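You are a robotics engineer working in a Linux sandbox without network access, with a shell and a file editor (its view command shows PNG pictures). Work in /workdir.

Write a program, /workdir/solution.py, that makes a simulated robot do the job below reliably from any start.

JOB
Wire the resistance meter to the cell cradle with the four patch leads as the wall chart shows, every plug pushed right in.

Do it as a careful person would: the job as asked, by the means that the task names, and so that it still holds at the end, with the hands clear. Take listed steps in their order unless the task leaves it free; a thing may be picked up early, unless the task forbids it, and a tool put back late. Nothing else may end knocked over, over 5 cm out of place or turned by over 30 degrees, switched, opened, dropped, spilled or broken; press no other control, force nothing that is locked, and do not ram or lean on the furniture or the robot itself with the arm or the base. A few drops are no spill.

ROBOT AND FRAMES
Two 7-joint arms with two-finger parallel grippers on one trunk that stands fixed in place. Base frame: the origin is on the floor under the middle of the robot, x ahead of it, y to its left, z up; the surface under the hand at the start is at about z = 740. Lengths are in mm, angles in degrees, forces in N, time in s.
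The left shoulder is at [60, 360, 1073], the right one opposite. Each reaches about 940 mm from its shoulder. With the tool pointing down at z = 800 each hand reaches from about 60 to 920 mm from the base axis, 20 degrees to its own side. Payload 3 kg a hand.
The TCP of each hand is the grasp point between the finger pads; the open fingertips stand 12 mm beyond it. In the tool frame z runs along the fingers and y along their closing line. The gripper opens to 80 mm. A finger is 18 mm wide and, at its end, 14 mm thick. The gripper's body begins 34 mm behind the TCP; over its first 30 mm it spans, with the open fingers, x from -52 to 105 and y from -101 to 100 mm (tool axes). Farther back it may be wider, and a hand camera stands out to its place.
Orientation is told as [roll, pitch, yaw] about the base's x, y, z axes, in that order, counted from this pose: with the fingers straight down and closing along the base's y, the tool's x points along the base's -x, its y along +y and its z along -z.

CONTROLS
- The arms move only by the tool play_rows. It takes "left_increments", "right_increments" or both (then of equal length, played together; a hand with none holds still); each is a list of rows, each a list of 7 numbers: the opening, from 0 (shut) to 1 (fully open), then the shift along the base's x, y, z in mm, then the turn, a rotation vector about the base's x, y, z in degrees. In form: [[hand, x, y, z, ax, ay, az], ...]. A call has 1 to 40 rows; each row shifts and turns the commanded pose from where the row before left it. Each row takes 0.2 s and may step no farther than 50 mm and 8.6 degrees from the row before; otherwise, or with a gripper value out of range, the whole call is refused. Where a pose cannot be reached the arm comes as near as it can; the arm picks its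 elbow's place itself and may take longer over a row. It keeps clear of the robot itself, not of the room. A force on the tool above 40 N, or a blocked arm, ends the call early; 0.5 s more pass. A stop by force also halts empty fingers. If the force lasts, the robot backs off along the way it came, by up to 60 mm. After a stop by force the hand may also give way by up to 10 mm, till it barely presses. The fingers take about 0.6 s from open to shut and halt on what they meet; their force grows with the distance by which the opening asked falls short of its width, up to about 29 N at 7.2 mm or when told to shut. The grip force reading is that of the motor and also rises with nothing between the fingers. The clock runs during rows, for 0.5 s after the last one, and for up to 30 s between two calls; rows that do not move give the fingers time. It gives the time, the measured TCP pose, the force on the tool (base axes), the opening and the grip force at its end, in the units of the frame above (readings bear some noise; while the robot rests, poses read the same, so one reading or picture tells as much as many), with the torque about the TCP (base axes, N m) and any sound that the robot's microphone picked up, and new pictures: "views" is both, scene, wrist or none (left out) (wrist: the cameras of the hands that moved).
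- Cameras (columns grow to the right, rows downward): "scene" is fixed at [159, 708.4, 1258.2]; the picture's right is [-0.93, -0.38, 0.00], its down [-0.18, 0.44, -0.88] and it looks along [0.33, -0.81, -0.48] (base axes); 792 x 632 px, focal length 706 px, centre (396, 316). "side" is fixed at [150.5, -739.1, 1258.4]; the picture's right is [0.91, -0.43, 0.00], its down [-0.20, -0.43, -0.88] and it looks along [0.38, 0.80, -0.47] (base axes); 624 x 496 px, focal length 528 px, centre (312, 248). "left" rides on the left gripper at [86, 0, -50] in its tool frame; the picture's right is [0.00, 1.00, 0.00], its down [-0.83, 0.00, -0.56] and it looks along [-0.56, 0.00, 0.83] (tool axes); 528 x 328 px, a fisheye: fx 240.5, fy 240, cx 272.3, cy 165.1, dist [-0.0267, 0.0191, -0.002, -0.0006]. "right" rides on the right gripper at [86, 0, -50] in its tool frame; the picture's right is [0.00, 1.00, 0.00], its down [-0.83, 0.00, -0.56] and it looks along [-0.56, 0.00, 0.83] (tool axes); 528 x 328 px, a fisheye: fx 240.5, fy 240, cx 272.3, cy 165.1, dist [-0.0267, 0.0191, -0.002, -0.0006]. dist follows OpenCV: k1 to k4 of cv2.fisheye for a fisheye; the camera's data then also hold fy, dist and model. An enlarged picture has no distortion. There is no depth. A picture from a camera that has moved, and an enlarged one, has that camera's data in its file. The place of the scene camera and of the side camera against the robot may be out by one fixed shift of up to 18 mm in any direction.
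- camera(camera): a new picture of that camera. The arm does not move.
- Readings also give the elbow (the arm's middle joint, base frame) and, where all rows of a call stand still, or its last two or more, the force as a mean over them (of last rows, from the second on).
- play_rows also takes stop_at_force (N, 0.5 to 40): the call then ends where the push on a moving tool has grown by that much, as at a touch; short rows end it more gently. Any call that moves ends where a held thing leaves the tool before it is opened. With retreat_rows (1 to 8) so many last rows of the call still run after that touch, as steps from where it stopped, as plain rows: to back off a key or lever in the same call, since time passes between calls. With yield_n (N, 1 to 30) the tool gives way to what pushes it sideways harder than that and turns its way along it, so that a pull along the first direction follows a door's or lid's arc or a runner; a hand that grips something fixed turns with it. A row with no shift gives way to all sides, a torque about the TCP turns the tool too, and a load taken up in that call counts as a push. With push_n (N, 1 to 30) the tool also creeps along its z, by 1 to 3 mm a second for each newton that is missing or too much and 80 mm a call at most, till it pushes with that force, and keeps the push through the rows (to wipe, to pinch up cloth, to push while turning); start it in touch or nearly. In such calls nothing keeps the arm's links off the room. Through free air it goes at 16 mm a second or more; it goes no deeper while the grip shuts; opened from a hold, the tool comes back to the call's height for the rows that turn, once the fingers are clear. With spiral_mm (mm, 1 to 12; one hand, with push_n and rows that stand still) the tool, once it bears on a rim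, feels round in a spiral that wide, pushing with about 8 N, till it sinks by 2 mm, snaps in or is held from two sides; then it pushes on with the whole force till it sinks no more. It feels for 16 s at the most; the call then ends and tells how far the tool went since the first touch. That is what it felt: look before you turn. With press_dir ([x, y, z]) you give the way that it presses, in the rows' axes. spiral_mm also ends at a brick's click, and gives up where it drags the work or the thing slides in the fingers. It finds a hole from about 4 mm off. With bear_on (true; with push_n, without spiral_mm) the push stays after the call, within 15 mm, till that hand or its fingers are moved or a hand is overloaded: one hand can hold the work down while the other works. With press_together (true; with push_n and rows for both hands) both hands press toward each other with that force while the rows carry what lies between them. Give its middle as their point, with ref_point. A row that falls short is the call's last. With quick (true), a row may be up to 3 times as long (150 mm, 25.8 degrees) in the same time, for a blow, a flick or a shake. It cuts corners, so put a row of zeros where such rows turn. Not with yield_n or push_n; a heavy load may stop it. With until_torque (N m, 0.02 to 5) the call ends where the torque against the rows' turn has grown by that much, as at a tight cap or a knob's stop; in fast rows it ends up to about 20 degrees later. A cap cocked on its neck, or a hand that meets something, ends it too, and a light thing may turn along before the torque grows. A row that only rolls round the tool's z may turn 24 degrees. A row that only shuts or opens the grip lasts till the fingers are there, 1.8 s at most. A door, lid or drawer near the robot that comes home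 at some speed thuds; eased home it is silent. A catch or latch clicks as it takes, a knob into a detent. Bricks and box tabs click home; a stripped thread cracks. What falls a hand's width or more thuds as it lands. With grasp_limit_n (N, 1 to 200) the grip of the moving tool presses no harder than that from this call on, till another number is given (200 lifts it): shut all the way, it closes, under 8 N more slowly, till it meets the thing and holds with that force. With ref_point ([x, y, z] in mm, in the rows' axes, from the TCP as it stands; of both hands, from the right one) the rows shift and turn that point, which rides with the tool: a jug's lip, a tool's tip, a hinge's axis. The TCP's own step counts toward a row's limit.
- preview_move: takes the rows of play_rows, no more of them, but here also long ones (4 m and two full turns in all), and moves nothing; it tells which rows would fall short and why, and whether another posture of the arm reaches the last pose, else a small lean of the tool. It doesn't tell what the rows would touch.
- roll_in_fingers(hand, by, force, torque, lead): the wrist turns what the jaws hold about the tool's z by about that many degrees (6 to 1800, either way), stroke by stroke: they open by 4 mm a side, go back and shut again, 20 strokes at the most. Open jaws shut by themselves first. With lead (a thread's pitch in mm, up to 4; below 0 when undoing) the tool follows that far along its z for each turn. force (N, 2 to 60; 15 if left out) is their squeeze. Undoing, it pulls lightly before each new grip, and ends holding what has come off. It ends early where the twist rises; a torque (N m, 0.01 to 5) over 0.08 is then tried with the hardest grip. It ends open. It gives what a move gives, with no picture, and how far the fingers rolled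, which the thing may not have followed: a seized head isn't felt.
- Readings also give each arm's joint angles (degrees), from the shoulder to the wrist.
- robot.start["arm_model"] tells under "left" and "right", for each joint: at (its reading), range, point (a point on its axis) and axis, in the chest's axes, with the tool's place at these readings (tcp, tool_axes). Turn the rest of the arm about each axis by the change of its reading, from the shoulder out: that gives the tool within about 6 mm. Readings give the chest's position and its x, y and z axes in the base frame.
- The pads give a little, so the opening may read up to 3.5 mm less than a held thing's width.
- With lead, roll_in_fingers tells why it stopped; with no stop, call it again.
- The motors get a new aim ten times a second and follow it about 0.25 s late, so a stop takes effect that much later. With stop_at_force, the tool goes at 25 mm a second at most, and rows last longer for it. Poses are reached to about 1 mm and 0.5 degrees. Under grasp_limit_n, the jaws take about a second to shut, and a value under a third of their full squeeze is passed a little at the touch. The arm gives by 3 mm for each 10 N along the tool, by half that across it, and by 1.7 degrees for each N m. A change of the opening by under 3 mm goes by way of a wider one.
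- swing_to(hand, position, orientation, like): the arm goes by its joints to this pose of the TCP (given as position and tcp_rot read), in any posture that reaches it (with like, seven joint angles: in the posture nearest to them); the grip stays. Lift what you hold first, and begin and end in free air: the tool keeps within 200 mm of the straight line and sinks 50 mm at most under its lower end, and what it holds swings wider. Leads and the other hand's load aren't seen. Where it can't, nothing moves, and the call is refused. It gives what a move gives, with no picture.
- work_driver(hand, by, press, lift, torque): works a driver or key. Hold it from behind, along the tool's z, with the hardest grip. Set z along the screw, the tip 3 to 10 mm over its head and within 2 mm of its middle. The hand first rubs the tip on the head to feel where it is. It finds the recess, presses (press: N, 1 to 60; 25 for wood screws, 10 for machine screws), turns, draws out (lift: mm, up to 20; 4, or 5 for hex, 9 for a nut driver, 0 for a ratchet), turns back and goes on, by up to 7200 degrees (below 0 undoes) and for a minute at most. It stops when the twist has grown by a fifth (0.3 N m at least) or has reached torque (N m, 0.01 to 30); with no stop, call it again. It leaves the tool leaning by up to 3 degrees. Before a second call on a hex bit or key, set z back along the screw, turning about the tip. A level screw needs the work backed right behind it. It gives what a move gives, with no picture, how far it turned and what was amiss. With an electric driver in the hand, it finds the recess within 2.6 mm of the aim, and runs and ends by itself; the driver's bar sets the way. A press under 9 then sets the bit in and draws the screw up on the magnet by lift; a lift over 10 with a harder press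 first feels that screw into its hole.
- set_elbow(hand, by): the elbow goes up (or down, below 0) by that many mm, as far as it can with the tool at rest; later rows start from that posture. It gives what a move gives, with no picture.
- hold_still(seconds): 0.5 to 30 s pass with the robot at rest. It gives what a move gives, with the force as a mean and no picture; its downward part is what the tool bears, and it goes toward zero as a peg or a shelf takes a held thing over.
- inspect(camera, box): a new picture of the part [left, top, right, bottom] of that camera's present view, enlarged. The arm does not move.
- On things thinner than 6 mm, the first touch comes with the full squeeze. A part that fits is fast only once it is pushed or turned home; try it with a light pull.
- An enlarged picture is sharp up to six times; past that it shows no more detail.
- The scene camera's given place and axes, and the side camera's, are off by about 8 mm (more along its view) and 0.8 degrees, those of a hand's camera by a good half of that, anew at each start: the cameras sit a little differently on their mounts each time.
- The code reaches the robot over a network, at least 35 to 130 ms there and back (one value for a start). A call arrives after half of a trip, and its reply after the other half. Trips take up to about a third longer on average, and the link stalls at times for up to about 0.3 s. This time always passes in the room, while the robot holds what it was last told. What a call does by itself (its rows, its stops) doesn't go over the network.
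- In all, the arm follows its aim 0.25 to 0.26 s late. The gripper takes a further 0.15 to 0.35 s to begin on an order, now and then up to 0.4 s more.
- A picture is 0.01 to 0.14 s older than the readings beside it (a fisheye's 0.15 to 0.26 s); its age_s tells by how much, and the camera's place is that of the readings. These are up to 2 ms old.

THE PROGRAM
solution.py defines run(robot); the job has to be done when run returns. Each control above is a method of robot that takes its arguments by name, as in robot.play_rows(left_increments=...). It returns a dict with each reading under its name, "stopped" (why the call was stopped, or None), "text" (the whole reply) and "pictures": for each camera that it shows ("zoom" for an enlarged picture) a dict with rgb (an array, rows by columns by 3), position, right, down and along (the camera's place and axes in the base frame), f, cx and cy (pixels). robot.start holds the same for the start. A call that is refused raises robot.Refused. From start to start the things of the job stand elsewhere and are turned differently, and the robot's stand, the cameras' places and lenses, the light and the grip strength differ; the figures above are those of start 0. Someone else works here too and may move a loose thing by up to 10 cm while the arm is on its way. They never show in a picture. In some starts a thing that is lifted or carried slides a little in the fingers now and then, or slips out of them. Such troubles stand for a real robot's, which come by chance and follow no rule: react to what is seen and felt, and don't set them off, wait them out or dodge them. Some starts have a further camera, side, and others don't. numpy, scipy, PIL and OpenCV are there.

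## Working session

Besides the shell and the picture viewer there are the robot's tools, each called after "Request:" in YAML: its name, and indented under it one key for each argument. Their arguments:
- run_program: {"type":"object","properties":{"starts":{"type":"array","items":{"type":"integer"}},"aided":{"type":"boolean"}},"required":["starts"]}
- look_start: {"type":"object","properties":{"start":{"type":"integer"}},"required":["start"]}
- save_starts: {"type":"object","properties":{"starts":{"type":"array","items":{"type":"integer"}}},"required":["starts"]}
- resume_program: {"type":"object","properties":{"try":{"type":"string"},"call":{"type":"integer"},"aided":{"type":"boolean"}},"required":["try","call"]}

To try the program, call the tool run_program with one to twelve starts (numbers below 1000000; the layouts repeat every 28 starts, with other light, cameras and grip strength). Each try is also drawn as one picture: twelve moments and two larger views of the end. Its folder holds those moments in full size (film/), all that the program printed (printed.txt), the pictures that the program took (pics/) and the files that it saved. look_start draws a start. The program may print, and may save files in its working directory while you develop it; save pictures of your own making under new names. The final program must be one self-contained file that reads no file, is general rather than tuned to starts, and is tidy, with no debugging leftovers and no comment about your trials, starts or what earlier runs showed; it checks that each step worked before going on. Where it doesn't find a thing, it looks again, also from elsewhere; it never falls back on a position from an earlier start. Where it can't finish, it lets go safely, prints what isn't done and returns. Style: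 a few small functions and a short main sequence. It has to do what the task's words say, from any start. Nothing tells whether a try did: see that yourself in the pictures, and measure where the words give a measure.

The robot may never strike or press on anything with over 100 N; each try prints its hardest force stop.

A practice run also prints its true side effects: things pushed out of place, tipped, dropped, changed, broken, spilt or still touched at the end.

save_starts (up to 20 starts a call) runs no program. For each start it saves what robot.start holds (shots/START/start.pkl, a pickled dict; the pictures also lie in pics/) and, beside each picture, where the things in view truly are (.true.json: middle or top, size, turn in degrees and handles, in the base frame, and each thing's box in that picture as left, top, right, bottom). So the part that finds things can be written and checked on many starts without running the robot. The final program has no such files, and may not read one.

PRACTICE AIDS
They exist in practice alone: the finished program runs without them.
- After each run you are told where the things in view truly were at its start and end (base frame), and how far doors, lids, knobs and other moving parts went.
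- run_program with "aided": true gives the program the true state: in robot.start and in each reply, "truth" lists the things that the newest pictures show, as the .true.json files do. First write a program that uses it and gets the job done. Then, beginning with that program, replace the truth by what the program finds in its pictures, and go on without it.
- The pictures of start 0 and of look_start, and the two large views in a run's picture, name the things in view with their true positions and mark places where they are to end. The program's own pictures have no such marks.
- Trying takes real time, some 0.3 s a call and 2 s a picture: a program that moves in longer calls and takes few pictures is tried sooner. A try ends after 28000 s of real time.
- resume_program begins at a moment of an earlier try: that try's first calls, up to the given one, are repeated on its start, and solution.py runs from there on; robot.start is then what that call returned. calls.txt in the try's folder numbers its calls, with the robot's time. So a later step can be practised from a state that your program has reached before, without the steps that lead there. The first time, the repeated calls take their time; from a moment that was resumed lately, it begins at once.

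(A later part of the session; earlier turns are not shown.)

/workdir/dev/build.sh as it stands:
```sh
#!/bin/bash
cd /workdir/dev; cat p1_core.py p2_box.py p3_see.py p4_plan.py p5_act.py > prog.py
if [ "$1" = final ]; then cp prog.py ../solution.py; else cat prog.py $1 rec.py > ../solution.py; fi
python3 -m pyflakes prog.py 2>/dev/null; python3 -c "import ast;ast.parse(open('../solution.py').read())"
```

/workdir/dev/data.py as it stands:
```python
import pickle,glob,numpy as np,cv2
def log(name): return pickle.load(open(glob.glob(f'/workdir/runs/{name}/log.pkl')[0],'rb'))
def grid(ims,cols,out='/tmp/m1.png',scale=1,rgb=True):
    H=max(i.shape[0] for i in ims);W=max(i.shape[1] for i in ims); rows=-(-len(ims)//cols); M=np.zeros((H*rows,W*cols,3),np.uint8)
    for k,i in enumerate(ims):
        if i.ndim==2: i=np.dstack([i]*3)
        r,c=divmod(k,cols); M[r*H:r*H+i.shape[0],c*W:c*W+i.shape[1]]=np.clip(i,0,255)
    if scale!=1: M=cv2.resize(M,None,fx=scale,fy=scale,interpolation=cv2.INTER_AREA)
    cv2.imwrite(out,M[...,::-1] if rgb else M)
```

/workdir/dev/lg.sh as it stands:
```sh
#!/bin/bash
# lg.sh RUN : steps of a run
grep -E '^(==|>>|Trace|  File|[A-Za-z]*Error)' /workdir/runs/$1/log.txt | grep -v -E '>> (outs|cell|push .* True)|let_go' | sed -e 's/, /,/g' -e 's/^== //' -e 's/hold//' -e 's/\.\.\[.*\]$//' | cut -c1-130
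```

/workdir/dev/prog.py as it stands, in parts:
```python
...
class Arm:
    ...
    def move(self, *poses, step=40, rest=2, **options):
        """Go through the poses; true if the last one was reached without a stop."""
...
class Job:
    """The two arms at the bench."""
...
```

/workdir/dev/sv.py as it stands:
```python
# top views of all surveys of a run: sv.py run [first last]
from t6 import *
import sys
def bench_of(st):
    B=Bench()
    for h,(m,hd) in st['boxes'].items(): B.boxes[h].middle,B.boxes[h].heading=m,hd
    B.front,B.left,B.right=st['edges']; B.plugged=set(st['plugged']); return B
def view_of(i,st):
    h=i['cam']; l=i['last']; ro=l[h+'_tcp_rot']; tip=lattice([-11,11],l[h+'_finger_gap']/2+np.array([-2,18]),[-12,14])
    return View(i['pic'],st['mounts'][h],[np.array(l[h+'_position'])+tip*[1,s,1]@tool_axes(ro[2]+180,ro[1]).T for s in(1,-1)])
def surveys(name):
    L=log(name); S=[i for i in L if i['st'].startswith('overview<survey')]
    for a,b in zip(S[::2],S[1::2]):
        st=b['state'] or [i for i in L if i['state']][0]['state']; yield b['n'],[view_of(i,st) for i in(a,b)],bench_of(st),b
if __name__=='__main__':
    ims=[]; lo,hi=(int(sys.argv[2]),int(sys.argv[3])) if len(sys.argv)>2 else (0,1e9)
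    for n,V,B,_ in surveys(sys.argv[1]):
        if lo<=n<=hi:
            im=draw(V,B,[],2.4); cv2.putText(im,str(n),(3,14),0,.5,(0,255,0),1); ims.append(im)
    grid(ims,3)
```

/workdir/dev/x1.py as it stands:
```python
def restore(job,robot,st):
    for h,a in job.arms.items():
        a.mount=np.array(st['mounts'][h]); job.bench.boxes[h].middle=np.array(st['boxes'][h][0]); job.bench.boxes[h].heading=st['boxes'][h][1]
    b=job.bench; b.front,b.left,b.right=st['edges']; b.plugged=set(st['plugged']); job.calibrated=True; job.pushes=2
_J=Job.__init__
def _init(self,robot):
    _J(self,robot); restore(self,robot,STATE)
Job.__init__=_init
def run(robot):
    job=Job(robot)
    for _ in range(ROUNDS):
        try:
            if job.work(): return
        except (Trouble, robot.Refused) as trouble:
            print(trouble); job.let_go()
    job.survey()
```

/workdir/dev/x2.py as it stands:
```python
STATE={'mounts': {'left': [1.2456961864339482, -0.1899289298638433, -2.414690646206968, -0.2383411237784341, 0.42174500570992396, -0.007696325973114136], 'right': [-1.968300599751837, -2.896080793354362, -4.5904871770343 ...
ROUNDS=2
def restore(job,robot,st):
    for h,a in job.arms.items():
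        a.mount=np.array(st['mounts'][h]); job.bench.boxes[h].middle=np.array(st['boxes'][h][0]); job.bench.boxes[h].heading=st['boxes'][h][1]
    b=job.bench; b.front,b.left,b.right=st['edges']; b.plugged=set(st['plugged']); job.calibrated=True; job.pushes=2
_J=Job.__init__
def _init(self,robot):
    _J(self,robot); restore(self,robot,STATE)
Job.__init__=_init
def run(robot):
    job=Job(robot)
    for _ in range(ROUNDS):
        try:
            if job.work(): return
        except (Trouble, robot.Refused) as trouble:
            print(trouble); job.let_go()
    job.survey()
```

```bash
cd /workdir/dev; for s in 2; do echo "--- $s"; ./lg.sh 024_start$s | uniq -c; done; grep -E "push|outs" /workdir/runs/024_start17/log.txt | cut -c1-250;  grep -E "push|outs" /workdir/runs/024_start16/log.txt | cut -c1-250
```

```text
--- 2
      1 #24 touch right cradle [426,-117,782,0,34]
      1 #44 plug_in (red,left,[304,321,756,90,34],s=0,o20)
      1 #67 plug_in (red,right,[360,-173,756,-102,34],s=0,o60)
      1 #90 plug_in (yellow,right,[289,-268,756,-92,34],s=0,o20)
      1 #119 plug_in (yellow,left,[292,239,756,100,34],s=0,o20)
      1 #150 shift_plug (black,left,[381,276,755,86,15],s=527,o20) [326,-215,1275,90,-29]
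      1 #173 plug_in (black,left,[326,268,756,70,34],s=0,o20)
      1 #195 plug_in (black,right,[303,-221,756,-100,34],s=0,o20)
      1 #216 shift_plug (blue,right,[415,-306,755,-92,15],s=527,o20) [336,200,1275,-90,-29]
      1 #238 plug_in (blue,right,[333,-288,756,-64,34],s=0,o20)
      1 #260 plug_in (blue,left,[316,251,756,66,34],s=0,o20)
      1 >> the cradle has been moved
      1 >> a plug has come out
      1 #299 plug_in (black,left,[383,159,756,-32,34],s=0,o20)
      1 >> the black plug is not where it was
      1 #307 unplug right black
     29 >> the cradle has been moved
      1 >> Not done: [('meter','black'),('meter','blue'),('meter','yellow'),('meter','red'),('cradle','black')]
>> outs {}
>> outs {}
#107 t254 r [467.0,-70.7,797.5] h1 l32 F[-7,0,0] g10.8 q[27,23,7,135,-108,21,-45] e1332 push_home<plug_in ['heard: snap'] STOP  it sank and bears again, or is held from two sides; the com
>> push cradle True -2.8
>> outs {('right', 'black'): np.float64(-0.5)}
#127 t303 l [467.8,66.4,795.6] h-0 l32 F[-5,-2,0] g10.6 q[21,24,12,135,-110,21,-44] e1329 push_home<plug_in ['heard: snap'] STOP  it sank and bears again, or is held from two sides; the com
>> push meter True -3.6
>> outs {('left', 'black'): np.float64(-1.5), ('right', 'black'): np.float64(-0.5)}
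#147 t350 l [465.8,138.1,795.6] h0 l33 F[-5,0,1] g11.0 q[-2,22,27,142,-122,24,-41] e1338 push_home<plug_in ['heard: snap'] STOP  it sank and bears again, or is held from two sides; the com
>> push meter True -1.7
>> outs {('left', 'black'): np.float64(-1.5), ('left', 'yellow'): np.float64(0.0), ('right', 'black'): np.float64(0.0)}
>> outs {('left', 'black'): np.float64(-1.5), ('left', 'yellow'): np.float64(-0.5), ('right', 'black'): np.float64(-0.5)}
#187 t442 r [461.9,-144.3,796.8] h2 l32 F[-7,0,0] g10.8 q[9,20,16,142,-119,21,-42] e1342 push_home<plug_in  STOP  it sank and bears again, or is held from two sides; the com
>> push cradle False 2.3
#188 t445 r [463.5,-143.8,797.0] h2 l31 F[-20,-2,2] g10.8 q[8,20,16,141,-124,18,-40] e1341 push_home<plug_in  
>> push cradle False 0.7
#189 t448 r [464.5,-143.5,796.8] h2 l30 F[-25,-2,2] g10.9 q[8,21,16,140,-122,18,-41] e1339 push_home<plug_in ['heard: snap'] 
>> push cradle True -0.3
>> outs {('left', 'black'): np.float64(-1.5), ('left', 'yellow'): np.float64(0.5), ('right', 'black'): np.float64(0.0), ('right', 'yellow'): np.float64(3.0)}
>> outs {('left', 'black'): np.float64(-1.5), ('left', 'yellow'): np.float64(0.5), ('right', 'black'): np.float64(-0.5), ('right', 'yellow'): np.float64(3.0)}
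#232 t570 l [466.0,102.0,796.1] h-0 l33 F[-5,0,0] g10.7 q[-3,25,32,139,-116,28,-45] e1332 push_home<plug_in ['heard: snap'] STOP  it sank and bears again, or is held from two sides; the com
>> push meter True -1.5
>> outs {('left', 'black'): np.float64(-1.5), ('left', 'yellow'): np.float64(0.0), ('right', 'yellow'): np.float64(2.5), ('left', 'blue'): np.float64(0.5), ('right', 'black'): np.float64(-1.0)}
#254 t618 r [465.1,-107.3,795.9] h0 l32 F[-5,0,1] g10.6 q[-12,27,41,140,-116,31,-49] e1325 push_home<plug_in ['heard: snap'] STOP  it sank and bears again, or is held from two sides; the com
>> push cradle True -0.8
>> outs {('right', 'blue'): np.float64(1.0), ('left', 'black'): np.float64(-1.5), ('left', 'yellow'): np.float64(0.0), ('right', 'yellow'): np.float64(3.5), ('left', 'blue'): np.float64(0.5), ('right', 'black'): np.float64(0.0)}
>> outs {('right', 'blue'): np.float64(1.0), ('left', 'black'): np.float64(-2.0), ('left', 'yellow'): np.float64(0.0), ('right', 'yellow'): np.float64(3.0), ('left', 'blue'): np.float64(0.5), ('right', 'black'): np.float64(-0.5)}
#294 t719 l [466.1,174.3,794.2] h-0 l30 F[-7,0,0] g10.8 q[-10,22,29,143,-126,21,-43] e1341 push_home<plug_in ['heard: snap'] STOP  it sank and bears again, or is held from two sides; the com
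>> push meter True -1.8
>> outs {('right', 'blue'): np.float64(1.0), ('left', 'red'): np.float64(-1.0), ('left', 'black'): np.float64(-1.5), ('left', 'yellow'): np.float64(0.5), ('right', 'yellow'): np.float64(3.5), ('left', 'blue'): np.float64(0.5), ('right', 'black'): np.
#314 t766 r [464.9,-179.5,794.6] h0 l33 F[-5,-1,1] g10.6 q[20,19,1,142,-134,17,-27] e1346 push_home<plug_in ['heard: snap'] STOP  it sank and bears again, or is held from two sides; the com
>> push cradle True -0.5
>> outs {('right', 'blue'): np.float64(1.5), ('left', 'red'): np.float64(-0.5), ('left', 'black'): np.float64(-2.0), ('left', 'yellow'): np.float64(0.0), ('right', 'yellow'): np.float64(3.5), ('left', 'blue'): np.float64(0.0), ('right', 'red'): np.fl
>> outs {}
#58 t132 l [467.3,15.6,795.6] h0 l33 F[-5,0,0] g10.9 q[1,33,39,131,-105,37,-52] e1305 push_home<plug_in ['heard: snap'] STOP  it sank and bears again, or is held from two sides; the com
>> push meter True -2.8
>> outs {('left', 'black'): np.float64(-6.0)}
#79 t181 r [467.0,-94.3,795.9] h0 l33 F[-5,-1,1] g10.7 q[4,24,27,138,-114,27,-44] e1331 push_home<plug_in ['heard: snap'] STOP  it sank and bears again, or is held from two sides; the com
>> push cradle True -2.5
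>> outs {('right', 'black'): np.float64(-6.0), ('left', 'black'): np.float64(-6.0)}
#99 t230 r [466.0,-166.1,795.6] h0 l33 F[-6,1,0] g10.7 q[35,20,-12,140,-134,13,-22] e1344 push_home<plug_in ['heard: snap'] STOP  it sank and bears again, or is held from two sides; the com
>> push cradle True -1.6
>> outs {('right', 'yellow'): np.float64(-1.0), ('right', 'black'): np.float64(-6.0), ('left', 'black'): np.float64(-4.5)}
#121 t280 l [466.4,87.3,794.5] h0 l33 F[-6,0,-2] g10.6 q[-81,-53,114,143,-54,-25,-69] e1236 push_home<plug_in ['heard: snap'] STOP  it sank and bears again, or is held from two sides; the com
>> push meter True -1.7
>> outs {('right', 'yellow'): np.float64(-1.0), ('right', 'black'): np.float64(-5.5), ('left', 'yellow'): np.float64(-1.0), ('left', 'black'): np.float64(-4.5)}
>> outs {('right', 'yellow'): np.float64(-1.0), ('right', 'black'): np.float64(-6.0), ('left', 'yellow'): np.float64(-0.5), ('left', 'black'): np.float64(-5.5)}
>> outs {('right', 'yellow'): np.float64(-1.5), ('right', 'black'): np.float64(-5.5), ('left', 'yellow'): np.float64(-1.0), ('left', 'black'): np.float64(-4.5)}
>> outs {('right', 'yellow'): np.float64(-1.5), ('right', 'black'): np.float64(-6.0), ('left', 'yellow'): np.float64(-0.5), ('left', 'black'): np.float64(-5.0)}
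#192 t433 l [466.4,123.9,795.5] h0 l33 F[-5,1,-1] g11.0 q[-19,29,46,142,-118,34,-50] e1322 push_home<plug_in ['heard: snap'] STOP  it sank and bears again, or is held from two sides; the com
>> push meter True -1.8
>> outs {('left', 'yellow'): np.float64(-1.5), ('right', 'black'): np.float64(-4.5), ('left', 'red'): np.float64(-2.0), ('right', 'yellow'): np.float64(-1.0), ('left', 'black'): np.float64(-5.0)}
#214 t481 r [466.1,-202.5,794.8] h-0 l33 F[-5,0,-1] g10.7 q[34,19,-14,141,-145,13,-14] e1343 push_home<plug_in ['heard: snap'] STOP  it sank and bears again, or is held from two sides; the com
>> push cradle True -1.5
>> outs {('left', 'yellow'): np.float64(-1.5), ('right', 'red'): np.float64(-1.5), ('right', 'black'): np.float64(-6.0), ('left', 'red'): np.float64(-1.0), ('right', 'yellow'): np.float64(-1.5), ('left', 'black'): np.float64(-4.5)}
>> outs {('left', 'yellow'): np.float64(-1.0), ('right', 'red'): np.float64(-1.0), ('right', 'black'): np.float64(-6.0), ('left', 'red'): np.float64(-1.5), ('right', 'yellow'): np.float64(-1.0), ('left', 'black'): np.float64(-5.5)}
#257 t614 r [456.4,-129.6,801.9] h-0 l32 F[-8,0,0] g11.1 q[12,19,15,142,-119,21,-39] e1347 push_home<plug_in  STOP  it sank and bears again, or is held from two sides; the com
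>> push cradle False 8.0
#258 t617 r [456.8,-129.6,802.3] h-0 l32 F[-20,-4,4] g11.1 q[12,19,15,142,-118,20,-40] e1344 push_home<plug_in  
>> push cradle False 7.6
#259 t620 r [457.3,-129.6,802.4] h-0 l31 F[-26,-5,5] g11.1 q[12,19,15,141,-117,20,-41] e1344 push_home<plug_in  
>> push cradle False 7.1
#267 t634 r [471.3,-130.3,795.2] h-0 l34 F[-13,-2,3] g10.4 q[12,21,15,140,-121,22,-38] e1340 push_home<press_again<plug_in  
>> push cradle False -6.9
#268 t637 r [471.3,-130.3,795.3] h-0 l33 F[-21,-4,4] g10.3 q[12,21,15,139,-121,22,-38] e1340 push_home<press_again<plug_in  
>> push cradle False -6.9
#269 t640 r [471.4,-130.4,795.3] h-0 l33 F[-26,-5,5] g10.4 q[12,22,15,139,-122,21,-38] e1341 push_home<press_again<plug_in  
>> push cradle False -7.0
>> outs {('left', 'yellow'): np.float64(-1.0), ('right', 'red'): np.float64(-1.0), ('right', 'blue'): np.float64(2.0), ('right', 'black'): np.float64(-6.0), ('left', 'red'): np.float64(-1.5), ('right', 'yellow'): np.float64(-1.0), ('left', 'black'): 
#291 t685 l [465.2,52.3,795.1] h-0 l33 F[-5,-1,0] g10.8 q[-81,-51,115,138,-62,-20,-60] e1242 push_home<plug_in ['heard: snap'] STOP  it sank and bears again, or is held from two sides; the com
>> push meter True -0.3
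>> outs {('left', 'blue'): np.float64(0.5), ('left', 'yellow'): np.float64(-1.0), ('right', 'red'): np.float64(-2.0), ('right', 'blue'): np.float64(2.0), ('right', 'black'): np.float64(-6.0), ('left', 'red'): np.float64(-1.0), ('right', 'yellow'): np
```

```bash
cd /workdir/dev; for s in 3 7 15 14 17 10 11 4 0 16 19; do echo "--- $s"; ./lg.sh 024_start$s | uniq -c | grep -v "plug_in" | cut -c1-120; done
```

```text
--- 3
      1 >> the fingers were stopped above the yellow lead
      1 #83 shift_plug (yellow,left,[427,270,755,92,15],s=13,o20) [339,227,795,100,15]
      1 #124 shift_plug (yellow,right,[375,-244,758,-82,30],s=13,o76) [339,-257,798,-100,30]
      1 #165 shift_plug (red,right,[443,-346,755,-80,15],s=5,o60) [338,-310,795,-100,15]
      1 #229 shift_plug (blue,left,[424,192,755,97,-15],s=527,o60) [327,-305,1275,90,-59]
--- 7
      1 #73 shift_plug (blue,left,[453,318,755,91,15],s=527,o20) [334,-290,1275,90,-29]
      1 #95 shift_plug (blue,left,[325,202,757,83,15],s=13,o20) [344,182,797,90,15]
      1 #156 shift_plug (black,left,[410,300,755,32,15],s=527,o20) [334,-290,1275,90,-29]
      1 #221 shift_plug (red,left,[496,272,755,78,15],s=13,o20) [336,242,795,100,15]
      1 #239 shift_plug (red,right,[372,-222,755,-100,-15],s=13,o32) [344,-242,795,-90,-15]
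--- 15
      1 #161 shift_plug (blue,left,[394,337,755,92,15],s=527,o20) [325,-185,1275,90,-29]
      1 #205 shift_plug (blue,right,[324,-197,752,-62,0],s=-10,o20) [323,-235,792,-100,0]
      1 >> the fingers were stopped above the blue lead
      1 #217 shift_plug (blue,right,[323,-197,754,-62,15],s=-10,o20) [323,-280,794,-100,15]
--- 14
      1 #26 touch right cradle [418,-171,782,1,34]
      1 >> push meter False 7.1
      1 >> push meter False 5.5
      1 >> push meter False 3.8
      1 #109 press_again left yellow 3
      1 #143 shift_plug (blue,left,[429,195,757,87,-15],s=13,o20) [334,152,797,90,-15]
      1 #209 shift_plug (red,right,[359,-233,755,-109,15],s=13,o20) [316,-182,795,-100,15]
      1 >> the fingers were stopped above the red lead
      1 #240 shift_plug (red,left,[413,275,755,88,15],s=13,o20) [334,257,795,90,15]
--- 17
      1 #24 touch right cradle [402,-126,782,1,34]
      1 #44 unhook cradle (blue,right,[498,-317,755,-95,15],s=13,o20) [357,-287,795,-100,15]
      1 #51 touch left cradle [483,-77,849,90,-8]
      1 #75 touch right cradle [439,-179,782,-2,34]
      1 #154 shift_plug (yellow,right,[318,-145,757,-68,15],s=13,o20) [327,-32,797,-100,15]
      1 >> push cradle False 2.3
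      1 >> push cradle False 0.7
      1 #196 shift_plug (blue,right,[357,-295,755,-78,15],s=527,o20) [335,245,1275,-90,-29]
      1 #261 shift_plug (red,right,[374,-170,755,-95,-15],s=13,o60) [335,-2,795,-90,-15]
--- 10
      1 #115 shift_plug (red,right,[376,-243,755,-88,-15],s=5,o76) [326,-190,795,-90,-15]
      1 #175 shift_plug (blue,left,[449,227,753,89,0],s=527,o20) [326,-260,1273,90,-44]
--- 11
      1 #24 touch right cradle [424,-153,782,0,34]
      1 #135 shift_plug (black,left,[491,218,757,86,-15],s=13,o20) [335,167,797,90,-15]
      1 >> the left hand did not get to [335. 167. 797.]
      1 #153 unhook meter (black,left,[493,222,757,78,-15],s=13,o20) [327,167,797,100,-15]
      1 #162 touch right meter [448,20,849,-90,-8]
      1 #185 shift_plug (black,right,[427,-272,755,-87,-15],s=13,o76) [345,-272,795,-90,-15]
      1 #247 shift_plug (blue,left,[486,292,755,82,15],s=527,o20) [335,-230,1275,90,-29]
--- 4
      1 #115 shift_plug (red,left,[376,171,757,79,15],s=13,o44) [317,122,797,100,15]
      1 #179 shift_plug (blue,left,[414,241,755,86,15],s=527,o20) [325,-245,1275,90,-29]
--- 0
      1 #71 shift_plug (black,left,[459,196,757,86,-15],s=13,o20) [335,152,797,100,-15]
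      1 #182 shift_plug (blue,left,[466,299,755,88,15],s=527,o20) [383,-230,1275,90,-29]
      1 >> push cradle False 6.3
      1 >> push cradle False 5.4
      1 >> push cradle False 5.2
      1 #244 press_again right blue 3
--- 16
      1 #24 touch right cradle [418,-154,782,-2,34]
      1 >> the fingers were stopped above the red lead
      1 #139 shift_plug (red,left,[401,269,755,90,15],s=13,o20) [336,212,795,100,15]
      1 #158 shift_plug (red,right,[374,-255,755,-84,15],s=13,o60) [334,-257,795,-90,15]
      1 #221 shift_plug (blue,right,[487,-353,755,-85,15],s=527,o20) [334,140,1275,-90,-29]
      1 >> push cradle False 8.0
      1 >> push cradle False 7.6
      1 >> push cradle False 7.1
      1 #262 press_again right blue 3
      2 >> push cradle False -6.9
      1 >> push cradle False -7.0
--- 19
      1 #118 shift_plug (red,left,[378,301,755,94,15],s=527,o20) [337,-305,1275,90,-29]
      1 #184 shift_plug (blue,right,[423,-340,755,-94,15],s=527,o20) [327,155,1275,-90,-29]
      1 #207 shift_plug (blue,right,[327,-334,755,-109,15],s=527,o20) [327,155,1275,-90,-29]
```

```bash
cd /workdir/dev; grep -n "" /workdir/runs/024_start2/log.txt | sed -n '/#260 plug_in/,/#299 plug_in/p' | cut -c1-210; ls /workdir/runs/024_start2/pics | head -80 | tr '\n' ' '
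```

```text
306:== #260 plug_in hold(blue,left,[316, 251, 756, 66, 34],s=0,o20)
307:#261 t602 r [400.7,-610.1,951.6] h-60 l20 F[0,0,0] g79.5 q[-10,-16,-30,159,-44,21,-121] e1397 work_with<take<plug_in  
308:#262 t606 l [315.5,251.4,810.4] h66 l34 F[0,0,0] g59.8 q[30,2,4,166,-64,38,-20] e1385 travel<take<plug_in  
309:#263 pic left take<plug_in
310:#264 t608 l [316.1,249.4,768.8] h66 l34 F[0,0,0] g19.7 q[30,13,3,162,-74,36,-10] e1364 take<plug_in  
311:#265 t610 l [317.4,248.8,772.3] h66 l34 F[0,0,0] g19.7 q[30,12,3,162,-73,36,-11] e1367 take<plug_in  
312:#266 t611 l [316.8,247.9,772.2] h66 l34 F[0,0,0] g19.7 q[30,12,3,162,-73,36,-10] e1367 take<plug_in  
313:#267 t614 l [316.8,246.8,755.2] h66 l34 F[0,1,3] g19.7 q[30,16,2,160,-76,35,-7] e1354 take<plug_in  STOP  F changed by as much as was asked; the commanded pose now l
314:#268 t615 l [316.8,246.9,755.3] h66 l34 F[0,0,0] g11.0 q[30,16,2,160,-76,35,-7] e1354 grip<take<plug_in  
315:#269 t616 l [316.7,246.9,755.3] h66 l34 F[0,0,0] g10.6 q[30,16,2,160,-77,35,-6] e1354 grip<take<plug_in  
316:#270 t618 l [316.5,246.0,799.9] h66 l34 F[-1,-1,0] g10.6 q[30,5,4,165,-66,37,-17] e1382 carry<plug_in  
317:#271 t626 l [374.4,101.4,816.8] h0 l34 F[0,0,0] g10.6 q[32,10,7,152,-113,24,-32] e1370 travel<carry<plug_in  
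318:#272 pic left plug_in
319:#273 t628 l [415.5,102.1,806.7] h0 l34 F[-1,0,0] g10.6 q[30,16,5,146,-116,22,-33] e1356 plug_in  
320:#274 t630 l [441.6,103.1,794.5] h0 l34 F[0,0,0] g10.6 q[28,20,5,141,-118,22,-33] e1345 plug_in  
321:#275 t631 l [442.6,102.4,795.4] h0 l34 F[0,0,0] g10.6 q[28,20,5,141,-118,22,-33] e1345 plug_in  
322:#276 t635 l [463.6,101.8,794.8] h1 l33 F[-6,1,0] g10.6 q[27,22,3,138,-115,20,-37] e1337 push_home<plug_in ['heard: snap'] STOP  it sank and bears again, or is held from two sides; the com
323:>> push meter True 2.2
324:#277 t636 l [463.6,101.8,794.7] h1 l33 F[3,1,-1] g10.6 q[27,22,4,138,-115,20,-37] e1337 withdraw<plug_in  
325:#278 t637 l [462.0,101.3,794.6] h1 l33 F[0,0,0] g19.6 q[27,21,4,138,-115,20,-37] e1337 grip<withdraw<plug_in  
326:#279 t638 l [437.3,101.9,835.1] h1 l33 F[-2,0,0] g19.6 q[28,12,4,145,-107,19,-44] e1364 withdraw<plug_in  
327:#280 t641 l [405.4,201.3,1000.5] h-0 l14 F[-1,0,0] g79.9 q[39,-30,-15,163,-23,36,-138] e1383 look_down<overview<survey  
328:#281 t644 r [404.6,-198.8,1001.4] h-0 l14 F[0,1,0] g79.5 q[38,-30,-13,163,-22,36,-137] e1389 look_down<overview<survey  
329:#282 pic left overview<survey
330:#283 pic right overview<survey
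331:>> cell 19.9
332:>> the cradle has been moved
333:== #283 let_go
334:#284 pic left overview<spot_cradle<find_again
335:#285 pic right overview<spot_cradle<find_again
336:#286 pic left overview<survey
337:#287 pic right overview<survey
338:>> cell 0.1
339:>> outs {('right', 'black'): np.float64(-2.5), ('left', 'black'): None, ('left', 'blue'): None, ('left', 'yellow'): None, ('right', 'blue'): np.float64(1.0), ('right', 'yellow'): np.float64(0.5), ('right', 
340:#288 t648 l [421.9,291.9,1028.9] h20 l16 F[0,0,0] g79.9 q[27,-37,-15,163,-26,43,-128] e1374 look_down<overview<survey  
341:#289 t650 r [420.0,-289.1,1031.3] h-20 l16 F[0,-1,0] g79.5 q[26,-38,-14,163,-26,43,-129] e1372 look_down<overview<survey  
342:#290 pic left overview<survey
343:#291 pic right overview<survey
344:>> cell 0.9
345:>> outs {('right', 'black'): np.float64(-0.5), ('left', 'black'): None, ('left', 'blue'): None, ('left', 'yellow'): None, ('right', 'blue'): np.float64(3.0), ('right', 'yellow'): np.float64(2.0), ('right', 
346:#292 t654 l [429.0,152.3,1056.9] h0 l14 F[0,-1,0] g79.9 q[43,-27,-11,151,-18,45,-136] e1390 look_down<overview<survey  
347:#293 t656 r [429.2,-147.1,1064.7] h0 l14 F[0,1,0] g79.5 q[42,-27,-10,150,-17,46,-137] e1392 look_down<overview<survey  
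348:#294 pic left overview<survey
349:#295 pic right overview<survey
350:>> cell 0.5
351:>> outs {('right', 'black'): np.float64(-4.0), ('left', 'black'): None, ('left', 'blue'): None, ('left', 'yellow'): None, ('right', 'blue'): np.float64(1.0), ('right', 'yellow'): np.float64(0.0), ('right', 
352:>> a plug has come out
353:== #295 let_go
354:#296 t658 r [405.4,-200.7,1000.0] h0 l14 F[0,0,0] g79.5 q[38,-30,-14,163,-21,36,-138] e1382 look_down<overview<survey  
355:#297 t660 l [402.9,201.4,999.5] h0 l14 F[0,0,0] g79.9 q[38,-31,-14,163,-23,36,-137] e1384 look_down<overview<survey  
356:#298 pic left overview<survey
357:#299 pic right overview<survey
358:>> cell 0.4
359:>> outs {('right', 'black'): np.float64(-2.0), ('right', 'blue'): np.float64(1.0), ('right', 'yellow'): np.float64(1.0), ('right', 'red'): np.float64(0.0)}
360:== #299 plug_in hold(black,left,[383, 159, 756, -32, 34],s=0,o20)
000_left.json 000_left.png 000_right.json 000_right.png 000_scene.json 000_scene.png 000_side.json 000_side.png 005_zoom.json 005_zoom.png 006_zoom.json 006_zoom.png 008_zoom.json 008_zoom.png 012_zoom.json 012_zoom.png 015_zoom.json 015_zoom.png 017_zoom.json 017_zoom.png 020_zoom.json 020_zoom.png 024_zoom.json 024_zoom.png 026_zoom.json 026_zoom.png 029_zoom.json 029_zoom.png 031_zoom.json 031_zoom.png 045_zoom.json 045_zoom.png 046_zoom.json 046_zoom.png 050_zoom.json 050_zoom.png 052_zoom.json 052_zoom.png 056_zoom.json 056_zoom.png 057_zoom.json 057_zoom.png 061_zoom.json 061_zoom.png 073_zoom.json 073_zoom.png 085_zoom.json 085_zoom.png 086_zoom.json 086_zoom.png 090_zoom.json 090_zoom.png 101_zoom.json 101_zoom.png 113_zoom.json 113_zoom.png 114_zoom.json 114_zoom.png 117_zoom.json 117_zoom.png 127_zoom.json 127_zoom.png 137_zoom.json 137_zoom.png 138_zoom.json 138_zoom.png 141_zoom.json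 141_zoom.png 142_zoom.json 142_zoom.png 146_zoom.json 146_zoom.png 147_zoom.json 147_zoom.png 150_zoom.json 150_zoom.png 160_zoom.json 160_zoom.png 172_zoom.json 172_zoom.png 
```

```bash
cd /workdir/dev; cat pics.py; cat rec.py; ls /workdir/runs/024_start2/ /workdir/runs/024_start2/film
```

```text
# pics.py scale cols run:n,n run:n ... -> /tmp/m1.png
from sv import *
sc,cols=float(sys.argv[1]),int(sys.argv[2]); ims=[]
for a in sys.argv[3:]:
    run,ns=a.split(':'); L=log(run)
    for n in map(int,ns.split(',')):
        i=min(L,key=lambda i:abs(i['n']-n))
        im=cv2.resize(np.array(i['pic']['rgb']),None,fx=sc,fy=sc,interpolation=cv2.INTER_AREA); cv2.putText(im,str(i['n']),(3,14),0,.5,(0,255,0),1); ims.append(im)
grid(ims,cols)


# ---- development recorder (not part of the final program)
import pickle as _pk, time as _tm, builtins as _bi
_LOG=open('log.txt','w')
def say(*a): _bi.print(*a,file=_LOG,flush=True)
def print(*a): say('>>',*a)
class Rec:
    def __init__(s,robot):
        s._r=robot; s.start=robot.start; s.Refused=robot.Refused; s.items=[]; s.n=0; s.last=robot.start; s.tag=''; s.truth=robot.start.get('truth'); s.job=None
    def __getattr__(s,name):
        f=getattr(s._r,name)
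        def call(**k):
            import sys
            fr=sys._getframe(1); st=[]
            while fr and fr.f_code.co_name!='run': st.append(fr.f_code.co_name); fr=fr.f_back
            st='<'.join([x for x in st if x not in('move','shift','look','call','<lambda>','<listcomp>','<genexpr>','work','wrapped','press','settle')][:3])
            r=f(**k); s.n+=1
            if 'left_position' in r: s.last=r
            if r.get('truth'): s.truth=r['truth']
            if r.get('pictures'):
                s.items.append(dict(n=s.n,tag=s.tag,st=st,cam=k.get('camera'),box=k.get('box'),pic=list(r['pictures'].values())[0],truth=r.get('truth'),state=state(s.job),last={a:b for a,b in s.last.items() if a not in('pictures','truth','text','arm_model')}))
                say(f'#{s.n} pic {k.get("camera")} {st}')
            elif 'left_position' in r:
                for h in('left','right'):
                    if h+'_increments' in k or k.get('hand')==h or name=='hold_still':
                        ro=r[h+'_tcp_rot']; hd=[x for x in r['text'].split('\n') if 'heard' in x]
                        say(f"#{s.n} t{r['t']:.0f} {h[0]} {r[h+'_position']} h{(ro[2]+360)%360-180:.0f} l{ro[1]:.0f} F{np.round(r.get(h+'_mean force',r[h+'_wrist_force'])).astype(int).tolist()} g{r[h+'_finger_gap']} q{np.round(r[h+'_joint angles']).astype(int).tolist()} e{r[h+'_elbow'][2]:.0f} {st}".replace(', ',','),hd or '',('STOP '+r['stopped'].split('):')[-1].replace('the force on the tool','F')[:60]) if r['stopped'] else '')
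            elif name=='preview_move' and 'every row' not in r['text']: say(f'#{s.n} preview',r['text'][:200])
            return r
        return call
    def save(s): _pk.dump(s.items,open('log.pkl','wb'))
def state(j):
    if j is None: return None
    b=j.bench
    return dict(mounts={h:a.mount.copy() for h,a in j.arms.items()},boxes={h:(None if x.middle is None else x.middle.copy(),x.heading) for h,x in b.boxes.items()},edges=(b.front,b.left,b.right),plugged=set(b.plugged))
def _fmt(x):
    if isinstance(x,np.ndarray) and x.ndim==2: return _fmt(list(x))
    if isinstance(x,np.ndarray): return str(np.round(x).astype(int).tolist())
    if isinstance(x,Hold): return f'hold({x.colour},{x.hand},{_fmt(x.pose)},s={x.length:.0f},o{x.opening:.0f})'
    if isinstance(x,Planner): return x.lead.colour
    if isinstance(x,(Arm,Box)): return x.name
    if isinstance(x,list): return _fmt(x[0])+'..'+_fmt(x[-1])
    return str(x)
def _trace(name):
    f=getattr(Job,name)
    def wrapped(self,*a,**k):
        R=self.arms['left'].robot; R.job=self; say(f'== #{R.n}',name,*map(_fmt,a)); return f(self,*a,**k)
    setattr(Job,name,wrapped)
for _n in('nudge','touch','plug_in','shift_plug','unhook','let_go','unplug','press_again'):
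    if hasattr(Job,_n): _trace(_n)
_run=run
def run(robot):
    r=Rec(robot)
    try: _run(r)
    except BaseException:
        import traceback; say(traceback.format_exc()); raise
    finally: r.save()
_ji=Job.__init__
def _jinit(self,robot):
    _ji(self,robot); robot.job=self
Job.__init__=_jinit
/workdir/runs/024_start2/:
calls.txt
film
film.png
log.pkl
log.txt
pics
printed.txt
solution.py

/workdir/runs/024_start2/film:
00_0s.png
01_40s.png
02_95s.png
03_147s.png
04_211s.png
05_296s.png
06_479s.png
07_678s.png
08_838s.png
09_982s.png
10_1210s.png
11_1370s.png
```

```bash
cd /workdir/dev; python3 pics.py 0.62 3 024_start2:259,260,272,282,283,263
```

```text
(no output)
```

View /tmp/m1.png

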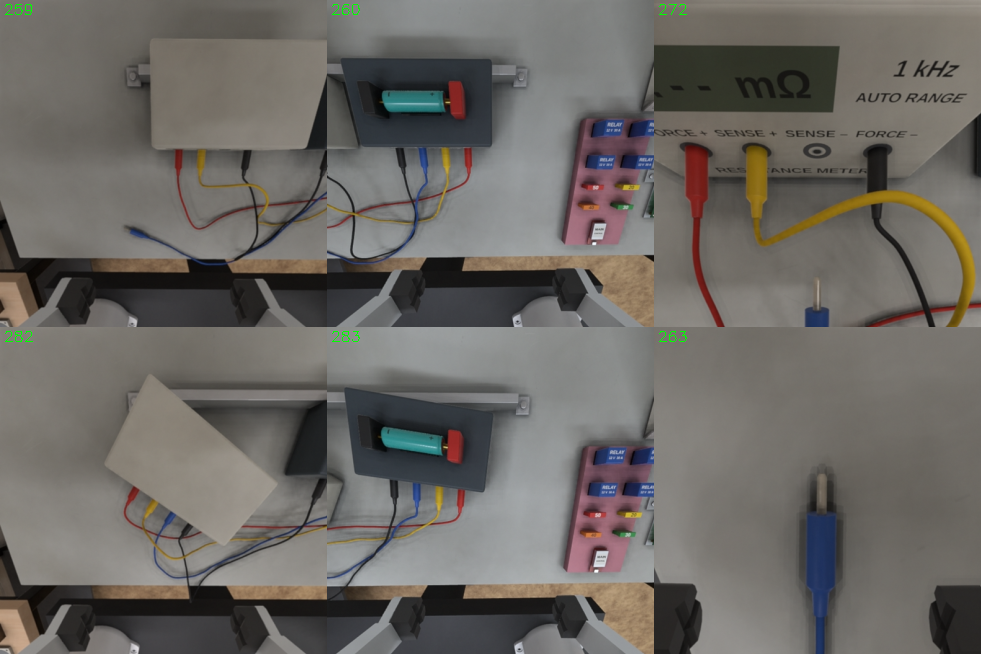

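```bash
cd /workdir/dev; cat rs.py; sed -n '274,284p' /workdir/runs/024_start2/calls.txt | cut -c1-250
```

```text
# rs.py RUN CALL ROUNDS : build a solution that resumes with the state logged at or after CALL
import sys,os,numpy as np
from data import log
L=log(sys.argv[1]); i=[i for i in L if i['n']>=int(sys.argv[2]) and i['state']][0]; st=i['state']
S=dict(mounts={h:m.tolist() for h,m in st['mounts'].items()},boxes={h:(b[0].tolist(),float(b[1])) for h,b in st['boxes'].items()},edges=[float(e) for e in st['edges']],plugged=sorted(st['plugged']))
open('x2.py','w').write(f'STATE={S!r}\nROUNDS={sys.argv[3]}\n'+open('x1.py').read()); os.system('./build.sh x2.py'); print(i['n'],S)
274 630.3 s play_rows
275 631.4 s play_rows
276 635.2 s play_rows
277 635.9 s play_rows
278 637.0 s play_rows
279 638.2 s play_rows
280 641.1 s play_rows
281 644.5 s play_rows
282 644.6 s inspect
283 644.6 s inspect
284 644.9 s inspect
```

```bash
cd /workdir/dev; cat x1.py; cat > x3.py <<'EOF'
def run(robot):
    job=Job(robot); arm=job.arms['left']
    def pics():
        robot.inspect(camera='scene',box=[150,150,650,550])
        try: robot.inspect(camera='side',box=[130,100,530,420])
        except Exception as e: pass
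        robot.camera(camera='left')
    pics()
    arm.opening=80
    goal=np.array([405,200,1000,0,14.])
    for p in np.linspace(arm.aim,goal,6)[1:]:
        arm.move(p,rest=0); pics()
EOF
./build.sh x3.py
```

```text
def restore(job,robot,st):
    for h,a in job.arms.items():
        a.mount=np.array(st['mounts'][h]); job.bench.boxes[h].middle=np.array(st['boxes'][h][0]); job.bench.boxes[h].heading=st['boxes'][h][1]
    b=job.bench; b.front,b.left,b.right=st['edges']; b.plugged=set(st['plugged']); job.calibrated=True; job.pushes=2
_J=Job.__init__
def _init(self,robot):
    _J(self,robot); restore(self,robot,STATE)
Job.__init__=_init
def run(robot):
    job=Job(robot)
    for _ in range(ROUNDS):
        try:
            if job.work(): return
        except (Trouble, robot.Refused) as trouble:
            print(trouble); job.let_go()
    job.survey()
```

Request:
resume_program:
  try: "024_start2"
  call: 279

```text
start 2: the program ran to its end; ended at 643 s after 23 calls; force stops 1, the hardest at 40 N; side effects: none; picture: runs/025_start2/film.png
truly, at the start (base frame, mm): red patch lead middle [354.0, 74.0, 742.0]; red banana plug middle [304.0, 327.0, 746.0], turned -1.0 degrees; red banana plug middle [380.0, -178.0, 746.0], turned -14.0 degrees; yellow patch lead middle [294.0, -15.0, 742.0]; yellow banana plug middle [296.0, 243.0, 746.0], turned 0.0 degrees; yellow banana plug middle [289.0, -275.0, 746.0], turned -1.0 degrees; blue patch lead middle [431.0, -47.0, 742.0]; blue banana plug middle [443.0, 212.0, 746.0], turned -3.0 degrees; blue banana plug middle [415.0, -306.0, 746.0], turned -3.0 degrees; black patch lead middle [335.0, 63.0, 744.0]; black banana plug middle [378.0, 316.0, 746.0], turned -5.0 degrees; black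 banana plug middle [265.0, -186.0, 746.0], turned 163.0 degrees; cell cradle middle [516.0, -117.0, 795.0], turned -90.0 degrees; resistance meter middle [535.0, 120.0, 797.0], turned -90.0 degrees; blue relay middle [513.0, -393.0, 773.0], turned -90.0 degrees; blue relay middle [463.0, -393.0, 773.0], turned -90.0 degrees
truly, at the end (base frame, mm): red patch lead middle [386.0, 24.0, 764.0]; red banana plug middle [474.0, 174.0, 785.0], turned -89.0 degrees; red banana plug middle [474.0, -171.0, 785.0], turned -91.0 degrees; yellow patch lead middle [409.0, 3.0, 779.0]; yellow banana plug middle [474.0, 138.0, 785.0], turned -90.0 degrees; yellow banana plug middle [475.0, -135.0, 785.0], turned 91.0 degrees; blue patch lead middle [345.0, 14.0, 764.0]; blue banana plug middle [474.0, 102.0, 785.0], turned -89.0 degrees; blue banana plug middle [475.0, -99.0, 785.0], turned -90.0 degrees; black patch lead middle [346.0, 2.0, 774.0]; black banana plug middle [474.0, 66.0, 785.0], turned -90.0 degrees; black banana plug middle [474.0, -63.0, 785.0], turned 90.0 degrees; green blade fuse middle [383.0, -457.0, 765.0], turned -90.0 degrees; yellow blade fuse middle [420.0, -457.0, 765.0], turned -90.0 degrees; blue relay middle [463.0, -457.0, 773.0], turned -90.0 degrees; resistance meter middle [535.0, 120.0, 797.0], turned -90.0 degrees
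```

```bash
cd /workdir/dev; cat /workdir/runs/025_start2/log.txt | cut -c1-170;  python3 pics.py 0.5 3 025_start2:1,2,3,5,6,7,9,10,11,13,14,15
```

```text
#1 pic scene pics
#2 pic side pics
#3 pic left pics
#4 t640 l [429.5,119.4,866.6] h0 l29 F[0,0,0] g79.9 q[27,5,2,150,-95,13,-60] e1380   
#5 pic scene pics
#6 pic side pics
#7 pic left pics
#8 t640 l [424.4,141.2,901.2] h0 l25 F[2,0,0] g79.9 q[25,-4,0,157,-70,11,-87] e1394   
#9 pic scene pics
#10 pic side pics
#11 pic left pics
#12 t642 l [417.9,159.3,933.5] h0 l22 F[0,-1,1] g79.9 q[37,-14,-12,162,-46,16,-112] e1399   
#13 pic scene pics
#14 pic side pics
#15 pic left pics
#16 t642 l [411.8,181.3,965.4] h0 l18 F[0,0,0] g79.9 q[42,-23,-18,164,-34,26,-126] e1396   
#17 pic scene pics
#18 pic side pics
#19 pic left pics
#20 t643 l [405.7,202.1,1000.0] h0 l14 F[-1,0,0] g79.9 q[44,-31,-21,162,-28,37,-134] e1384   
#21 pic scene pics
#22 pic side pics
#23 pic left pics
```

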